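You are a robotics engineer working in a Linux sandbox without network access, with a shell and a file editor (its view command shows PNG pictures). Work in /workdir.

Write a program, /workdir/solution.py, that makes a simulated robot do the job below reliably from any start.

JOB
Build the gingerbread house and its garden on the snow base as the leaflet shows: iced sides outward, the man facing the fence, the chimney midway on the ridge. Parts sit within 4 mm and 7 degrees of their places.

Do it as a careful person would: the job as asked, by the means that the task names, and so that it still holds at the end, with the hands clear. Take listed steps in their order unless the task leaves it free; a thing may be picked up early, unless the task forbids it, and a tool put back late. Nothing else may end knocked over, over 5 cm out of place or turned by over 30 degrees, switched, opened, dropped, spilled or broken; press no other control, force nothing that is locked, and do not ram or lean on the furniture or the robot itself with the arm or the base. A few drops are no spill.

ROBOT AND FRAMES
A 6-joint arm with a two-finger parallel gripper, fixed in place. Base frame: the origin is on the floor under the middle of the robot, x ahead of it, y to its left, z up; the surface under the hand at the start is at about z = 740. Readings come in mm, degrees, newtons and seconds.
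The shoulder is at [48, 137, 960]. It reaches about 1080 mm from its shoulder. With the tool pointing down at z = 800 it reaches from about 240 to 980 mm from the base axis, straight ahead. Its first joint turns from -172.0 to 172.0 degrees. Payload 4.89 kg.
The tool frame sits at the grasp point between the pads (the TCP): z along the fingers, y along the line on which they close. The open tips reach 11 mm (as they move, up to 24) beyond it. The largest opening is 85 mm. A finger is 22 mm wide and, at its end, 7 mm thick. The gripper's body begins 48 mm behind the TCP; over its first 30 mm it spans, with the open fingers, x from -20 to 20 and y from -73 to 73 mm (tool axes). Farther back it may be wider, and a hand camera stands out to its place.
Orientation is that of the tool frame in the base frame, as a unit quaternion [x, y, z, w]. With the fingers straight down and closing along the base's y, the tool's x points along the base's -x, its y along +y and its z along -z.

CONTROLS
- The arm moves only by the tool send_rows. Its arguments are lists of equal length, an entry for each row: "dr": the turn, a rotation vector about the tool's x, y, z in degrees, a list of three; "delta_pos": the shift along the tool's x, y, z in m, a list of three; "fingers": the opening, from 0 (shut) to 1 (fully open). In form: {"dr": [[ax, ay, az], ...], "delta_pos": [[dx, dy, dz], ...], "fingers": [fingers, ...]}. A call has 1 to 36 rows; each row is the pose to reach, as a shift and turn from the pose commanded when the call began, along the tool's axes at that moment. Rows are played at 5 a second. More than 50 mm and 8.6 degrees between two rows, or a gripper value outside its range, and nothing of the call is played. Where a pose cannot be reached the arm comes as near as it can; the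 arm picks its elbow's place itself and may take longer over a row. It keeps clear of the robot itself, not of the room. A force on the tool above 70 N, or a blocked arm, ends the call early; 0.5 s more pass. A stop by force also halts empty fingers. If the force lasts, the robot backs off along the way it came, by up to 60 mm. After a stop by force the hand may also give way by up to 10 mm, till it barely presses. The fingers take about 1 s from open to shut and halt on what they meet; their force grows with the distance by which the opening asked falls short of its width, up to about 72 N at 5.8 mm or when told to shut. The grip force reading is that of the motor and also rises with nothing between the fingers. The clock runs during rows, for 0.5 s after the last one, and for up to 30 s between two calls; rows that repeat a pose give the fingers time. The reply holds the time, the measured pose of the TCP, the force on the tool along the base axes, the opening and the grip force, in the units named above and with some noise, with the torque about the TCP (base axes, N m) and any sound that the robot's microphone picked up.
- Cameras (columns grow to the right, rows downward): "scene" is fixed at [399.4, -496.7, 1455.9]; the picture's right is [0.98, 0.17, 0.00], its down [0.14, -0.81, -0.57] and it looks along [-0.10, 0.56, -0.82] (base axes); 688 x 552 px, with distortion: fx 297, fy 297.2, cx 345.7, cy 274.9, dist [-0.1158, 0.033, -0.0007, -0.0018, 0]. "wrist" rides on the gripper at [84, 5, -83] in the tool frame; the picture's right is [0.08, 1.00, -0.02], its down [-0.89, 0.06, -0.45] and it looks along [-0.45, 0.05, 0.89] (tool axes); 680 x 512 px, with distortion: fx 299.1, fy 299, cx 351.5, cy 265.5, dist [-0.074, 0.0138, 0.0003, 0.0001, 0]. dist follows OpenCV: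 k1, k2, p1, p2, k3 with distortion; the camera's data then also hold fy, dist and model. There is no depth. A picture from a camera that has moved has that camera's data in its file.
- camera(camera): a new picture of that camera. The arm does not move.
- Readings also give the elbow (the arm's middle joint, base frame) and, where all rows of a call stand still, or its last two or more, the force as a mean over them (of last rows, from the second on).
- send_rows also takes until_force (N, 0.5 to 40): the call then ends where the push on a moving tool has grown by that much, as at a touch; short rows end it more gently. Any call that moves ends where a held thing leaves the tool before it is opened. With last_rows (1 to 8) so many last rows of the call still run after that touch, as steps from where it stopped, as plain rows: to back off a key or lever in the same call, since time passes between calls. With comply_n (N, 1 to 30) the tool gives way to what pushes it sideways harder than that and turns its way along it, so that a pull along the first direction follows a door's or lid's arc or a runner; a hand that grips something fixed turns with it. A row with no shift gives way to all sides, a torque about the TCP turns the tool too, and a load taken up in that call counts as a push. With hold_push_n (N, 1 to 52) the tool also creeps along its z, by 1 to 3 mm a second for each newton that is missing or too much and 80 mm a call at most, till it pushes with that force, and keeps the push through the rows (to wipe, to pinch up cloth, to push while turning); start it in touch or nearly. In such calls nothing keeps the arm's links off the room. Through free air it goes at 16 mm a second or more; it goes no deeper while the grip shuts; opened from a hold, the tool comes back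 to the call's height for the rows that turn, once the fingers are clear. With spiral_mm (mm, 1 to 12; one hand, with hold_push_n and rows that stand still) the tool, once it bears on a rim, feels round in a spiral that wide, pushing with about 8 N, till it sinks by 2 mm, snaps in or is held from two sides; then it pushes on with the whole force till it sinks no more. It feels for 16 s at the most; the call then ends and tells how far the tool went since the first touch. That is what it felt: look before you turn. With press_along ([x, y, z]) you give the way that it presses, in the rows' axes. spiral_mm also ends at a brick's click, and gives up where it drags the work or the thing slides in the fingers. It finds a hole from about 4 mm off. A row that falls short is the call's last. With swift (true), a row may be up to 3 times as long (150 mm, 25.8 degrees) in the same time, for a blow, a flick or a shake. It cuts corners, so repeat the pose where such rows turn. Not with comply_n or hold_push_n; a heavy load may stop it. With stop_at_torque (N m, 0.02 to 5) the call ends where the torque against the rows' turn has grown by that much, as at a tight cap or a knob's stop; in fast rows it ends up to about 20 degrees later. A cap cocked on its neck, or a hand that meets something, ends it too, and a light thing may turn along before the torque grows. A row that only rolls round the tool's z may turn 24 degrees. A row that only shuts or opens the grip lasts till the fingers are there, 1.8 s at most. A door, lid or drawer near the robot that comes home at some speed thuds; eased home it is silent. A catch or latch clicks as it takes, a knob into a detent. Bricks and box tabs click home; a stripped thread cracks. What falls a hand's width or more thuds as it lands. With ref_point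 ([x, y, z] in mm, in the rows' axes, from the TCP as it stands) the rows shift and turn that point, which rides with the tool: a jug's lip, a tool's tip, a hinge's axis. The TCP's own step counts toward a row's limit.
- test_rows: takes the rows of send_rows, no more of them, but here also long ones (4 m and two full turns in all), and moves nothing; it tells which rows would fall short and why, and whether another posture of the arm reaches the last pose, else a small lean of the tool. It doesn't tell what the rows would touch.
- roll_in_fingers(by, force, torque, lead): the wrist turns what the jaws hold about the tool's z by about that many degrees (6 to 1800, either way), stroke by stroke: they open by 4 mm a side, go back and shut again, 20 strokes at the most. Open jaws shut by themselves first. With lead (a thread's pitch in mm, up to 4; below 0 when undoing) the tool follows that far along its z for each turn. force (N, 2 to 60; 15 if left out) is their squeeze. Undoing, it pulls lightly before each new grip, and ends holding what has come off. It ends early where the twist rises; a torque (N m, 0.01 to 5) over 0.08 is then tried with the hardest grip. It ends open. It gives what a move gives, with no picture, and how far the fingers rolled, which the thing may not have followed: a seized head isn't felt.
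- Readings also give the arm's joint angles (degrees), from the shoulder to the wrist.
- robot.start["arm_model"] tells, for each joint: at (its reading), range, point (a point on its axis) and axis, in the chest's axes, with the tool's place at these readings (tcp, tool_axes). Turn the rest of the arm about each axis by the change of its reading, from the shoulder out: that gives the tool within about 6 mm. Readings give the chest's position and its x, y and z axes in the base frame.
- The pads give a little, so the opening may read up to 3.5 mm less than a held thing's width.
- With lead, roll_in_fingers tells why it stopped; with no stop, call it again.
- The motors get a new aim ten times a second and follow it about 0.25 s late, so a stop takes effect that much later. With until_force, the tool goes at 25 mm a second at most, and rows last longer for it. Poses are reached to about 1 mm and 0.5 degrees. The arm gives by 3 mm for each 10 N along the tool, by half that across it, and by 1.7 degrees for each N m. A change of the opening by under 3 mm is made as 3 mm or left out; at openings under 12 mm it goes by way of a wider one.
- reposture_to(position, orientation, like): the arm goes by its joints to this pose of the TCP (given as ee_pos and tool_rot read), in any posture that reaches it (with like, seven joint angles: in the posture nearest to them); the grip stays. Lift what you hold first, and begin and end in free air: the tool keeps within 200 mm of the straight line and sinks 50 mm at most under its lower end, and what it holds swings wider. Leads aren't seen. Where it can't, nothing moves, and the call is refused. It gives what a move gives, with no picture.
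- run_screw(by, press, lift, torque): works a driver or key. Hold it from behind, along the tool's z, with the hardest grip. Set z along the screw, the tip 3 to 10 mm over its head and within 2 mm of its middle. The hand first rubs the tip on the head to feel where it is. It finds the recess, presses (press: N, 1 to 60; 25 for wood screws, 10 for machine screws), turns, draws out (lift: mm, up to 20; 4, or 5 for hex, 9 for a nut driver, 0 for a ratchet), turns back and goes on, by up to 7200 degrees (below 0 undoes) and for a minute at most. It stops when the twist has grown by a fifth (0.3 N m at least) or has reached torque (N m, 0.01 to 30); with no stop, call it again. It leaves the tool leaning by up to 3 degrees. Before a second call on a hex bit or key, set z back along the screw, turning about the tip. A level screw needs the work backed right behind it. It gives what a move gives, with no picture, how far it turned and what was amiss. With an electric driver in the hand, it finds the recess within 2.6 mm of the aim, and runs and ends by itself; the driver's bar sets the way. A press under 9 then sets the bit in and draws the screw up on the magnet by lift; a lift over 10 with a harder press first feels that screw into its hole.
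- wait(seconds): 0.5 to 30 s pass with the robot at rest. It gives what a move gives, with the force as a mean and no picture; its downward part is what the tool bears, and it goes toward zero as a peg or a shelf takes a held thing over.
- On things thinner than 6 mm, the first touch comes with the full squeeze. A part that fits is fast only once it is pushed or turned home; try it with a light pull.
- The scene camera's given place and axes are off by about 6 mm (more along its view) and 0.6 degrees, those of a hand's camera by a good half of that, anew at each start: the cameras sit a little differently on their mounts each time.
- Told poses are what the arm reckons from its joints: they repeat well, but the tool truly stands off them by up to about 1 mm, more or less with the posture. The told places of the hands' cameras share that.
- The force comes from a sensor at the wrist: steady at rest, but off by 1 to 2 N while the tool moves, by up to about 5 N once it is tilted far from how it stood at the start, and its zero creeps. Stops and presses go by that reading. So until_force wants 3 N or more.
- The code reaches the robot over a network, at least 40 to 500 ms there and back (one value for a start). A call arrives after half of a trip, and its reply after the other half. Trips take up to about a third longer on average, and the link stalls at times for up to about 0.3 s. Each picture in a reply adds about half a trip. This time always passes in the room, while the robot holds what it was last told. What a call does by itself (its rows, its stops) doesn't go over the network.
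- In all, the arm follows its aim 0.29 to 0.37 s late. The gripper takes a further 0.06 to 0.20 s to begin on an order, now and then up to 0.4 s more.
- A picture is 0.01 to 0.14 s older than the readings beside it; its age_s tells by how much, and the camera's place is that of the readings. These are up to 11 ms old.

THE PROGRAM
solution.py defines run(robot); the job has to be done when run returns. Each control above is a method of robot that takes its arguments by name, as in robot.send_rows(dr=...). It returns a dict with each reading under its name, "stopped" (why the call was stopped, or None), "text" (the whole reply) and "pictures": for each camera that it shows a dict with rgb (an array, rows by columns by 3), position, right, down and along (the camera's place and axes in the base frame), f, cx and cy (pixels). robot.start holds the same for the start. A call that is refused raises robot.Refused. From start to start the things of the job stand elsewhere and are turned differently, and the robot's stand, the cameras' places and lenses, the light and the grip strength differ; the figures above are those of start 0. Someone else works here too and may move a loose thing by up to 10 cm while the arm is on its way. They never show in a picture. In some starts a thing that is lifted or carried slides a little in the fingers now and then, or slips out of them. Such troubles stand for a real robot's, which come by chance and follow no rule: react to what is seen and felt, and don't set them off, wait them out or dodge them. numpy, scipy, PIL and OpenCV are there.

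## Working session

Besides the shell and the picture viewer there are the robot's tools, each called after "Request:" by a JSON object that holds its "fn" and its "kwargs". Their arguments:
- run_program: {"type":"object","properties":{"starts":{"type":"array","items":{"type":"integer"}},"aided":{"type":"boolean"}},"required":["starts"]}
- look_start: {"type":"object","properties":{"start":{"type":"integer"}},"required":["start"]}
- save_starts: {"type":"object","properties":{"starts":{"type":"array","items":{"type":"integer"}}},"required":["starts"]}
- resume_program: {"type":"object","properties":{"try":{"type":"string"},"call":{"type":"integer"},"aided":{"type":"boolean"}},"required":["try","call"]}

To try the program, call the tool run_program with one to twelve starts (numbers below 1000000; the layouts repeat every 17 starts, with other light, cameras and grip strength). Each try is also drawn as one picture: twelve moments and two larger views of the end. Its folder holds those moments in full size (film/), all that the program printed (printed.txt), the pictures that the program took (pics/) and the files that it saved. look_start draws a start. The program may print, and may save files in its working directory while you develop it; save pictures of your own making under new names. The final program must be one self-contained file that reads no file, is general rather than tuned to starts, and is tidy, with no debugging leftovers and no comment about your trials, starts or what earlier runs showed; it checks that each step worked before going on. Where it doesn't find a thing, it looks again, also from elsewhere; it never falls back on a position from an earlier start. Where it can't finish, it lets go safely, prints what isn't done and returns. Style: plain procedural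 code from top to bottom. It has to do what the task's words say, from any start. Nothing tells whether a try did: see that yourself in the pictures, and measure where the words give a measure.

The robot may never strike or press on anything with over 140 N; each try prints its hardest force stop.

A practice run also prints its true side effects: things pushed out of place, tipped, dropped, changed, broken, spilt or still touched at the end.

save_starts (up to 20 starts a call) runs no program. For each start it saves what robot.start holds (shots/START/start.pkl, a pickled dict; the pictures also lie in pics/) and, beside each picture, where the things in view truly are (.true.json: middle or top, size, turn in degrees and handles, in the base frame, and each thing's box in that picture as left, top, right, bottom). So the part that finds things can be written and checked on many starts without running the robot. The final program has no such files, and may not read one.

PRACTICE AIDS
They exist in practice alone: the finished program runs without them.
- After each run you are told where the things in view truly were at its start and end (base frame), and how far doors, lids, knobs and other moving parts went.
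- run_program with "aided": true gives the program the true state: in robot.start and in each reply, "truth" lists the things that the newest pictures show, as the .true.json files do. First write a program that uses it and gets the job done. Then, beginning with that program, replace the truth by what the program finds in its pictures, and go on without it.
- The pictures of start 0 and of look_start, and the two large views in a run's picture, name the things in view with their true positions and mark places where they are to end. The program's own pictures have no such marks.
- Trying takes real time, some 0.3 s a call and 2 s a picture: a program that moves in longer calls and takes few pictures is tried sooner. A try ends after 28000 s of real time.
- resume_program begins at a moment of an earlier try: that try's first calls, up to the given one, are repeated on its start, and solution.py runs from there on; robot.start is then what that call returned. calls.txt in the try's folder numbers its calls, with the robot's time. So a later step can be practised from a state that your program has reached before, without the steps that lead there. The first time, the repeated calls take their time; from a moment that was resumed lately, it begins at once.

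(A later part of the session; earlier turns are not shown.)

Request:
{"fn": "run_program", "kwargs": {"starts": [296,298,299,300,301,304], "aided": true}}

```text
start 296: the program ran to its end; ended at 3477 s after 1642 calls; force stops 0; side effects: none; picture: runs/051_start296/film.png
truly, at the start (base frame, mm): snow base middle [618.0, 459.0, 748.0], turned -99.0 degrees; window gable middle [677.0, 766.0, 802.0], turned 110.0 degrees; door gable middle [713.0, 778.0, 802.0], turned 110.0 degrees; side wall middle [641.0, 753.0, 778.0], turned 110.0 degrees; roof panel middle [288.0, 652.0, 750.0], turned -83.0 degrees; lower tree half middle [750.0, 219.0, 779.0], turned 106.0 degrees; upper tree half middle [774.0, 133.0, 778.0], turned -74.0 degrees; biscuit fence middle [677.0, 198.0, 765.0], turned 106.0 degrees; cake pop middle [368.0, 522.0, 747.0], turned 33.0 degrees; side wall middle [606.0, 740.0, 778.0], turned 110.0 degrees; roof panel middle [521.0, 140.0, 750.0], turned 180.0 degrees; lower tree half middle [713.0, 209.0, 779.0], turned 106.0 degrees; upper tree half middle [738.0, 122.0, 778.0], turned -74.0 degrees; biscuit fence middle [641.0, 188.0, 765.0], turned 106.0 degrees; cake pop middle [408.0, 368.0, 747.0], turned 13.0 degrees; gingerbread man middle [701.0, 112.0, 780.0], turned 106.0 degrees
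truly, at the end (base frame, mm): snow base middle [617.0, 459.0, 748.0], turned -99.0 degrees; window gable middle [718.0, 444.0, 804.0], turned 82.0 degrees; door gable middle [610.0, 460.0, 804.0], turned -99.0 degrees; side wall middle [657.0, 401.0, 780.0], turned -9.0 degrees; roof panel middle [288.0, 652.0, 750.0], turned -83.0 degrees; lower tree half middle [680.0, 558.0, 781.0], turned 81.0 degrees; upper tree half middle [681.0, 558.0, 798.0], turned -9.0 degrees; biscuit fence middle [508.0, 418.0, 767.0], turned 81.0 degrees; cake pop middle [577.0, 511.0, 778.0], turned 10.0 degrees; side wall middle [672.0, 503.0, 780.0], turned 171.0 degrees; roof panel middle [521.0, 140.0, 750.0], turned 180.0 degrees; lower tree half middle [648.0, 346.0, 781.0], turned 81.0 degrees; upper tree half middle [425.0, 615.0, 742.0], turned -114.0 degrees; biscuit fence middle [525.0, 531.0, 767.0], turned 81.0 degrees; cake pop middle [581.0, 565.0, 778.0], turned 5.0 degrees; gingerbread man middle [599.0, 374.0, 760.0], turned -104.0 degrees
given up upper tree
given up man
The house and its garden are built.
real 2882 cpu 347 troubles 9

start 298: the program ran to its end; ended at 2659 s after 1345 calls; force stops 0; side effects: none; picture: runs/051_start298/film.png
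truly, at the start (base frame, mm): snow base middle [691.0, 259.0, 741.0], turned -78.0 degrees; window gable middle [831.0, 504.0, 792.0], turned 56.0 degrees; door gable middle [801.0, 524.0, 792.0], turned 56.0 degrees; side wall middle [771.0, 543.0, 769.0], turned 56.0 degrees; roof panel middle [604.0, 485.0, 743.0], turned -110.0 degrees; lower tree half middle [812.0, 16.0, 770.0], turned 92.0 degrees; upper tree half middle [814.0, -69.0, 769.0], turned -88.0 degrees; biscuit fence middle [740.0, 14.0, 757.0], turned 92.0 degrees; cake pop middle [881.0, -160.0, 740.0], turned 90.0 degrees; side wall middle [742.0, 563.0, 769.0], turned -124.0 degrees; roof panel middle [594.0, -129.0, 743.0], turned 103.0 degrees; lower tree half middle [776.0, 15.0, 770.0], turned 92.0 degrees; upper tree half middle [779.0, -70.0, 769.0], turned -88.0 degrees; biscuit fence middle [704.0, 13.0, 757.0], turned 92.0 degrees; cake pop middle [826.0, -189.0, 740.0], turned -152.0 degrees; gingerbread man middle [743.0, -71.0, 771.0], turned 92.0 degrees
truly, at the end (base frame, mm): snow base middle [693.0, 260.0, 741.0], turned -78.0 degrees; window gable middle [705.0, 478.0, 745.0], turned 153.0 degrees; door gable middle [687.0, 259.0, 794.0], turned -78.0 degrees; side wall middle [747.0, 222.0, 771.0], turned 12.0 degrees; roof panel middle [604.0, 485.0, 743.0], turned -110.0 degrees; lower tree half middle [759.0, 170.0, 772.0], turned -78.0 degrees; upper tree half middle [759.0, 170.0, 788.0], turned -167.0 degrees; biscuit fence middle [587.0, 293.0, 759.0], turned 102.0 degrees; cake pop middle [625.0, 341.0, 769.0], turned 102.0 degrees; side wall middle [727.0, 317.0, 771.0], turned -168.0 degrees; roof panel middle [594.0, -129.0, 743.0], turned 103.0 degrees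; lower tree half middle [716.0, 369.0, 772.0], turned 102.0 degrees; upper tree half middle [716.0, 369.0, 788.0], turned 12.0 degrees; biscuit fence middle [611.0, 186.0, 759.0], turned 103.0 degrees; cake pop middle [639.0, 294.0, 769.0], turned 101.0 degrees; gingerbread man middle [663.0, 168.0, 773.0], turned -78.0 degrees
given up window gable
The house and its garden are built.
real 2426 cpu 370 troubles 6

start 299: the program ran to its end; ended at 2880 s after 1469 calls; force stops 0; side effects: house back broken; picture: runs/051_start299/film.png
truly, at the start (base frame, mm): snow base middle [522.0, 331.0, 744.0], turned -108.0 degrees; window gable middle [847.0, 530.0, 795.0], turned 82.0 degrees; door gable middle [811.0, 535.0, 795.0], turned 82.0 degrees; side wall middle [775.0, 540.0, 773.0], turned 82.0 degrees; roof panel middle [473.0, 601.0, 746.0], turned 64.0 degrees; lower tree half middle [824.0, 70.0, 774.0], turned 75.0 degrees; upper tree half middle [801.0, -12.0, 773.0], turned -105.0 degrees; biscuit fence middle [754.0, 89.0, 760.0], turned 75.0 degrees; cake pop middle [651.0, -131.0, 743.0], turned 53.0 degrees; side wall middle [740.0, 545.0, 773.0], turned 82.0 degrees; roof panel middle [594.0, 15.0, 746.0], turned -103.0 degrees; lower tree half middle [789.0, 80.0, 774.0], turned 75.0 degrees; upper tree half middle [766.0, -2.0, 773.0], turned -105.0 degrees; biscuit fence middle [720.0, 99.0, 760.0], turned 75.0 degrees; cake pop middle [426.0, 48.0, 743.0], turned 147.0 degrees; gingerbread man middle [732.0, 7.0, 774.0], turned 75.0 degrees
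truly, at the end (base frame, mm): snow base middle [522.0, 331.0, 744.0], turned -108.0 degrees; window gable middle [615.0, 299.0, 797.0], turned 72.0 degrees; door gable middle [516.0, 333.0, 797.0], turned -109.0 degrees; side wall middle [550.0, 270.0, 774.0], turned -18.0 degrees; roof panel middle [473.0, 601.0, 746.0], turned 64.0 degrees; lower tree half middle [533.0, 219.0, 775.0], turned 72.0 degrees; upper tree half middle [534.0, 219.0, 792.0], turned -18.0 degrees; biscuit fence middle [413.0, 309.0, 762.0], turned 72.0 degrees; cake pop middle [492.0, 387.0, 773.0], turned 113.0 degrees; side wall middle [581.0, 363.0, 774.0], turned 162.0 degrees; roof panel middle [594.0, 15.0, 746.0], turned -103.0 degrees; lower tree half middle [598.0, 414.0, 775.0], turned 72.0 degrees; upper tree half middle [598.0, 414.0, 792.0], turned -18.0 degrees; biscuit fence middle [447.0, 414.0, 762.0], turned -108.0 degrees; cake pop middle [505.0, 436.0, 773.0], turned 88.0 degrees; gingerbread man middle [756.0, 279.0, 739.0], turned -155.0 degrees
given up man
The house and its garden are built.
real 2406 cpu 250 troubles 7

start 300: the program ran to its end; ended at 3231 s after 1509 calls; force stops 0; side effects: none; picture: runs/051_start300/film.png
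truly, at the start (base frame, mm): snow base middle [629.0, 275.0, 746.0], turned -81.0 degrees; window gable middle [748.0, 543.0, 801.0], turned 91.0 degrees; door gable middle [709.0, 542.0, 801.0], turned 91.0 degrees; side wall middle [670.0, 541.0, 777.0], turned 91.0 degrees; roof panel middle [474.0, 597.0, 748.0], turned 101.0 degrees; lower tree half middle [751.0, 65.0, 778.0], turned 96.0 degrees; upper tree half middle [761.0, -27.0, 777.0], turned -84.0 degrees; biscuit fence middle [673.0, 57.0, 763.0], turned 96.0 degrees; cake pop middle [889.0, -111.0, 744.0], turned -152.0 degrees; side wall middle [631.0, 541.0, 777.0], turned 91.0 degrees; roof panel middle [407.0, -17.0, 748.0], turned -5.0 degrees; lower tree half middle [712.0, 61.0, 778.0], turned 96.0 degrees; upper tree half middle [722.0, -32.0, 777.0], turned -84.0 degrees; biscuit fence middle [634.0, 53.0, 763.0], turned 96.0 degrees; cake pop middle [711.0, -171.0, 744.0], turned 170.0 degrees; gingerbread man middle [683.0, -36.0, 779.0], turned 96.0 degrees
truly, at the end (base frame, mm): snow base middle [628.0, 283.0, 746.0], turned -82.0 degrees; window gable middle [663.0, -262.0, 754.0], turned -113.0 degrees; door gable middle [621.0, 282.0, 804.0], turned -82.0 degrees; side wall middle [684.0, 236.0, 779.0], turned 8.0 degrees; roof panel middle [474.0, 597.0, 748.0], turned 101.0 degrees; lower tree half middle [693.0, 179.0, 780.0], turned 97.0 degrees; upper tree half middle [662.0, 400.0, 797.0], turned -172.0 degrees; biscuit fence middle [532.0, 208.0, 765.0], turned 98.0 degrees; cake pop middle [561.0, 377.0, 777.0], turned 109.0 degrees; side wall middle [670.0, 342.0, 779.0], turned -172.0 degrees; roof panel middle [407.0, -17.0, 748.0], turned -5.0 degrees; lower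 tree half middle [662.0, 400.0, 780.0], turned -82.0 degrees; upper tree half middle [693.0, 179.0, 797.0], turned -172.0 degrees; biscuit fence middle [515.0, 327.0, 765.0], turned 98.0 degrees; cake pop middle [573.0, 323.0, 777.0], turned 139.0 degrees; gingerbread man middle [588.0, 185.0, 781.0], turned -82.0 degrees
given up window gable
The house and its garden are built.
real 2684 cpu 357 troubles 7

start 301: the program ran to its end; ended at 3262 s after 1542 calls; force stops 0; side effects: none; picture: runs/051_start301/film.png
truly, at the start (base frame, mm): snow base middle [762.0, 134.0, 740.0], turned -91.0 degrees; window gable middle [889.0, 421.0, 792.0], turned 86.0 degrees; door gable middle [852.0, 424.0, 792.0], turned 86.0 degrees; side wall middle [816.0, 427.0, 769.0], turned 86.0 degrees; roof panel middle [590.0, 347.0, 742.0], turned -118.0 degrees; lower tree half middle [838.0, -115.0, 770.0], turned -109.0 degrees; upper tree half middle [814.0, -198.0, 769.0], turned -107.0 degrees; biscuit fence middle [769.0, -94.0, 756.0], turned 73.0 degrees; cake pop middle [607.0, -168.0, 739.0], turned 155.0 degrees; side wall middle [780.0, 429.0, 769.0], turned 86.0 degrees; roof panel middle [549.0, 17.0, 742.0], turned 164.0 degrees; lower tree half middle [804.0, -105.0, 770.0], turned 73.0 degrees; upper tree half middle [779.0, -187.0, 769.0], turned -107.0 degrees; biscuit fence middle [734.0, -84.0, 756.0], turned 73.0 degrees; cake pop middle [722.0, -326.0, 739.0], turned 86.0 degrees; gingerbread man middle [744.0, -177.0, 771.0], turned 73.0 degrees
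truly, at the end (base frame, mm): snow base middle [762.0, 134.0, 740.0], turned -91.0 degrees; window gable middle [730.0, 326.0, 742.0], turned -89.0 degrees; door gable middle [755.0, 135.0, 794.0], turned -91.0 degrees; side wall middle [807.0, 84.0, 771.0], turned -1.0 degrees; roof panel middle [590.0, 347.0, 742.0], turned -118.0 degrees; lower tree half middle [781.0, 2.0, 752.0], turned 83.0 degrees; upper tree half middle [810.0, 237.0, 788.0], turned 179.0 degrees; biscuit fence middle [663.0, 81.0, 758.0], turned 89.0 degrees; cake pop middle [717.0, 180.0, 769.0], turned 32.0 degrees; side wall middle [809.0, 182.0, 771.0], turned 179.0 degrees; roof panel middle [549.0, 17.0, 742.0], turned 164.0 degrees; lower tree half middle [810.0, 237.0, 772.0], turned 89.0 degrees; upper tree half middle [806.0, 30.0, 782.0], turned -2.0 degrees; biscuit fence middle [665.0, 192.0, 758.0], turned 89.0 degrees; cake pop middle [714.0, 231.0, 769.0], turned -12.0 degrees; gingerbread man middle [710.0, 51.0, 773.0], turned -91.0 degrees
given up window gable
given up lower tree
given up upper tree
The house and its garden are built.
real 2846 cpu 423 troubles 15

start 304: the program ran to its end; ended at 2216 s after 1177 calls; force stops 0; side effects: none; picture: runs/051_start304/film.png
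truly, at the start (base frame, mm): snow base middle [729.0, 337.0, 754.0], turned -74.0 degrees; window gable middle [789.0, 606.0, 811.0], turned 93.0 degrees; door gable middle [829.0, 608.0, 811.0], turned 93.0 degrees; side wall middle [749.0, 604.0, 786.0], turned 93.0 degrees; roof panel middle [611.0, 593.0, 756.0], turned -99.0 degrees; lower tree half middle [868.0, 119.0, 787.0], turned -84.0 degrees; upper tree half middle [875.0, 24.0, 786.0], turned -86.0 degrees; biscuit fence middle [788.0, 113.0, 772.0], turned 94.0 degrees; cake pop middle [712.0, -77.0, 753.0], turned 67.0 degrees; side wall middle [709.0, 602.0, 786.0], turned 93.0 degrees; roof panel middle [504.0, 72.0, 756.0], turned 28.0 degrees; lower tree half middle [828.0, 116.0, 787.0], turned 94.0 degrees; upper tree half middle [835.0, 21.0, 786.0], turned -86.0 degrees; biscuit fence middle [748.0, 110.0, 772.0], turned 94.0 degrees; cake pop middle [655.0, -21.0, 753.0], turned 101.0 degrees; gingerbread man middle [795.0, 18.0, 788.0], turned 94.0 degrees
truly, at the end (base frame, mm): snow base middle [729.0, 337.0, 754.0], turned -74.0 degrees; window gable middle [834.0, 367.0, 814.0], turned 106.0 degrees; door gable middle [722.0, 335.0, 814.0], turned -74.0 degrees; side wall middle [792.0, 298.0, 788.0], turned 16.0 degrees; roof panel middle [611.0, 593.0, 756.0], turned -99.0 degrees; lower tree half middle [809.0, 241.0, 789.0], turned -74.0 degrees; upper tree half middle [809.0, 240.0, 807.0], turned 16.0 degrees; biscuit fence middle [641.0, 249.0, 774.0], turned -74.0 degrees; cake pop middle [646.0, 425.0, 786.0], turned 139.0 degrees; side wall middle [762.0, 403.0, 788.0], turned -164.0 degrees; roof panel middle [504.0, 72.0, 756.0], turned 28.0 degrees; lower tree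 half middle [746.0, 461.0, 789.0], turned 106.0 degrees; upper tree half middle [746.0, 460.0, 807.0], turned 16.0 degrees; biscuit fence middle [608.0, 367.0, 774.0], turned 106.0 degrees; cake pop middle [667.0, 370.0, 786.0], turned 164.0 degrees; gingerbread man middle [701.0, 232.0, 790.0], turned -74.0 degrees
The house and its garden are built.
real 2005 cpu 254 troubles 3
```

```bash
cd /workdir; cp tmp/final2.py solution.py; for d in runs/051_*; do echo "# $d"; grep -h "DROP\|ground\|TROUBLE\|PARK\|CRASH" $d/log.txt | cut -d' ' -f1,4- | cut -c1-62 | tr '\n' ';'; echo; done
```

```text
# runs/051_start296
c64 DROP lay window gable True;c115 == PARK window gable None 12.52 43.88 [0.0 0.0 1.0] [-20.;c124 ground -2.66 -2.66 1.21 [0.2 1.7 0.3];c263 == PARK door gable None 11.08 6.98 [0.0 0.0 1.0] [14.5 43;c412 DROP lay upper tree True;c483 ground -3.18 -3.18 0.99 [-0.7 1.4 1.7];c546 TROUBLE the fingers did not get hold of the upper tree;c600 ground -3.58 -3.58 0.99 [-1.1 1.3 2.0];c663 TROUBLE the fingers did not get hold of the upper tree;c717 ground -3.48 -3.48 0.99 [-1.4 1.1 1.7];c780 TROUBLE the fingers did not get hold of the upper tree;c834 ground -3.38 -3.38 0.99 [-0.9 1.6 1.4];c897 TROUBLE the fingers did not get hold of the upper tree;c947 TROUBLE GIVEN UP upper tree;c973 TROUBLE the pop slipped out;c1088 DROP lay man True;c1149 ground -3.69 -3.69 1.21 [-0.5 1.2 0.4];c1181 TROUBLE the man slipped out;c1340 TROUBLE GIVEN UP man;c1390 DROP lay fence True;c1459 ground -3.02 -3.02 1.83 [-0.7 0.8 -0.1];c1522 TROUBLE the fingers did not get hold of the fence;c1576 ground -3.02 -3.02 1.83 [-1.1 0.1 0.0];
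# runs/051_start298
c64 DROP lay window gable True;c176 == PARK window gable wall rack 17.87 12.64 [-0.0 -0.0 1.0;c185 ground -2.38 -2.38 0.14 [-2.6 2.4 1.2];c206 TROUBLE the window gable slipped out;c253 == PARK window gable wall rack 14.49 12.64 [-0.0 -0.0 1.0;c258 TROUBLE the window gable is not where it was;c307 == PARK window gable wall rack 14.95 12.64 [0.0 -0.0 1.0];c376 TROUBLE the fingers did not get hold of the window gable;c417 == PARK window gable wall rack 18.13 12.64 [-0.0 0.0 1.0];c426 ground -2.28 -2.28 0.14 [-2.0 2.5 0.4];c460 TROUBLE the window gable slipped out;c460 TROUBLE GIVEN UP window gable;c540 TROUBLE the fingers did not get hold of the side wall;c573 == PARK side wall None 11.76 6.61 [1.0 0.0 0.0] [54.5 30.;c717 DROP lay lower tree True;c804 == PARK lower tree figure rack 12.02 42.46 [-0.0 0.0 1.0];c813 ground -3.04 -3.04 0.99 [-1.6 2.6 1.4];c993 == PARK pop None 6.30 20.64 [1.0 0.0 0.1] [-6.2 -2.2 -19.;c1057 DROP lay man True;c1124 ground -3.25 -3.25 0.99 [-2.3 2.4 1.7];c1226 DROP lay fence True;c1297 ground -2.76 -2.76 1.83 [-2.0 2.8 1.9];
# runs/051_start299
c64 DROP lay window gable True;c123 ground -2.91 -2.91 1.21 [0.2 -0.2 0.0];c468 DROP lay upper tree True;c540 ground -3.77 -3.77 1.21 [-0.5 -0.2 1.5];c603 TROUBLE the fingers did not get hold of the upper tree;c658 ground -3.57 -3.57 1.21 [-1.2 0.0 1.4];c775 DROP lay man True;c868 TROUBLE the man did not come up;c916 ground -3.08 -3.08 0.86 [-2.2 0.3 0.8];c979 TROUBLE the fingers did not get hold of the man;c1021 ground -2.81 -2.81 0.86 [-2.1 0.0 0.7];c1084 TROUBLE the fingers did not get hold of the man;c1126 ground -3.03 -3.03 0.86 [-2.2 -0.5 1.7];c1189 TROUBLE the fingers did not get hold of the man;c1239 ground -3.49 -3.49 0.85 [-2.2 -0.6 1.5];c1302 TROUBLE the fingers did not get hold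 of the man;c1302 TROUBLE GIVEN UP man;c1352 DROP lay fence True;c1423 ground -3.41 -3.41 1.82 [-0.6 -1.0 0.2];
# runs/051_start300
c64 DROP lay window gable True;c114 == PARK window gable wall rack 18.60 13.87 [0.0 -0.0 1.0];c123 ground -2.12 -2.12 0.19 [0.0 -0.3 0.0];c148 TROUBLE the window gable slipped out;c203 TROUBLE there is no way to grip the window gable;c251 TROUBLE there is no way to grip the window gable;c300 TROUBLE there is no way to grip the window gable;c351 TROUBLE there is no way to grip the window gable;c351 TROUBLE GIVEN UP window gable;c587 DROP lay lower tree True;c682 ground -2.55 -2.55 0.57 [0.3 -0.2 1.8];c1092 DROP lay man True;c1157 ground -2.95 -2.95 0.99 [0.1 0.4 2.3];c1220 TROUBLE the fingers did not get hold of the man;c1262 ground -2.95 -2.95 0.99 [0.1 0.2 1.7];c1384 DROP lay fence True;c1457 ground -2.61 -2.61 1.83 [0.1 -0.9 2.3];
# runs/051_start301
c65 DROP lay window gable True;c122 == PARK window gable wall rack 18.82 12.85 [0.0 0.0 1.0] ;c131 ground -1.63 -1.63 0.15 [0.3 -0.5 2.2];c150 TROUBLE the window gable slipped out;c191 == PARK window gable wall rack 15.55 12.85 [-0.0 -0.0 1.0;c216 TROUBLE the window gable slipped out;c257 == PARK window gable wall rack 15.16 12.85 [-0.0 -0.0 1.0;c326 TROUBLE the fingers did not get hold of the window gable;c361 == PARK window gable wall rack 15.36 12.85 [-0.0 -0.0 1.0;c388 TROUBLE the window gable slipped out;c432 TROUBLE GIVEN UP window gable;c512 TROUBLE the fingers did not get hold of the door gable;c617 DROP lay lower tree True;c680 ground -2.19 -2.19 0.45 [1.5 0.0 0.2];c743 TROUBLE the fingers did not get hold of the lower tree;c781 ground -2.19 -2.19 0.45 [1.2 -0.7 -0.3];c827 TROUBLE the lower tree slipped out;c935 TROUBLE GIVEN UP lower tree;c1006 TROUBLE not seen home;c1041 TROUBLE not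 seen home;c1076 TROUBLE not seen home;c1111 TROUBLE not seen home;c1146 TROUBLE not seen home;c1146 TROUBLE GIVEN UP upper tree;c1257 DROP lay man True;c1321 ground -3.20 -3.20 0.99 [-0.6 1.7 1.1];c1417 DROP lay fence True;c1496 ground -0.28 -0.28 1.72 [1.1 -1.1 0.5];
# runs/051_start304
c64 DROP lay window gable True;c114 == PARK window gable wall rack 17.81 14.24 [0.0 0.0 1.0] ;c123 ground -1.95 -1.95 0.21 [0.3 -1.9 1.1];c143 TROUBLE the window gable slipped out;c183 == PARK window gable wall rack 17.81 14.24 [0.0 0.0 1.0] ;c192 ground -1.95 -1.95 0.21 [0.6 -1.7 0.5];c212 TROUBLE the window gable slipped out;c251 == PARK window gable wall rack 17.80 14.24 [0.0 0.0 1.0] ;c260 ground -1.85 -1.85 0.21 [0.5 -2.4 0.6];c282 TROUBLE the window gable slipped out;c321 == PARK window gable None 12.50 46.74 [0.0 0.0 1.0] [-11.;c330 ground -2.58 -2.58 1.21 [0.3 -1.5 0.5];c668 DROP lay upper tree True;c797 ground -2.82 -2.82 0.72 [0.0 -1.7 1.0];c899 DROP lay man True;c960 ground -2.93 -2.93 0.99 [0.2 -2.4 0.4];c1056 DROP lay fence True;c1128 ground -2.90 -2.90 1.83 [0.2 -1.9 0.8];
```

```bash
cd /workdir && cmp solution.py tmp/final2.py; ls runs | tail -30; wc -l solution.py dev/p*.py; cat dev/build.sh
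```

```text
045_start291
045_start292
045_start293
045_start294
045_start295
046_start287
047_start287
048_start287
048_start288
048_start291
048_start293
048_start294
048_start295
049_start296
049_start297
049_start298
049_start299
049_start300
049_start301
049_start302
049_start303
049_start304
049_start305
050_start299
051_start296
051_start298
051_start299
051_start300
051_start301
051_start304
  2437 solution.py
   195 dev/p1_motion.py
   247 dev/p2_shapes.py
   228 dev/p3_vision.py
    82 dev/p4_finding.py
   289 dev/p5_things.py
   269 dev/p6_travel.py
   118 dev/p7_icing.py
   258 dev/p8_plan.py
   794 dev/p9_job.py
  2530 dev/prog.py
  7447 total
#!/bin/bash
# dev build keeps '# DEV' lines and appends dev/hooks.py; "final" strips them
cd /workdir && cat dev/p[0-9]*.py dev/hooks.py > dev/prog.py
if [ "$1" = final ]; then cat dev/p[0-9]*.py | grep -v '# DEV$' > solution.py; else cat dev/prog.py "$@" > solution.py; fi
```

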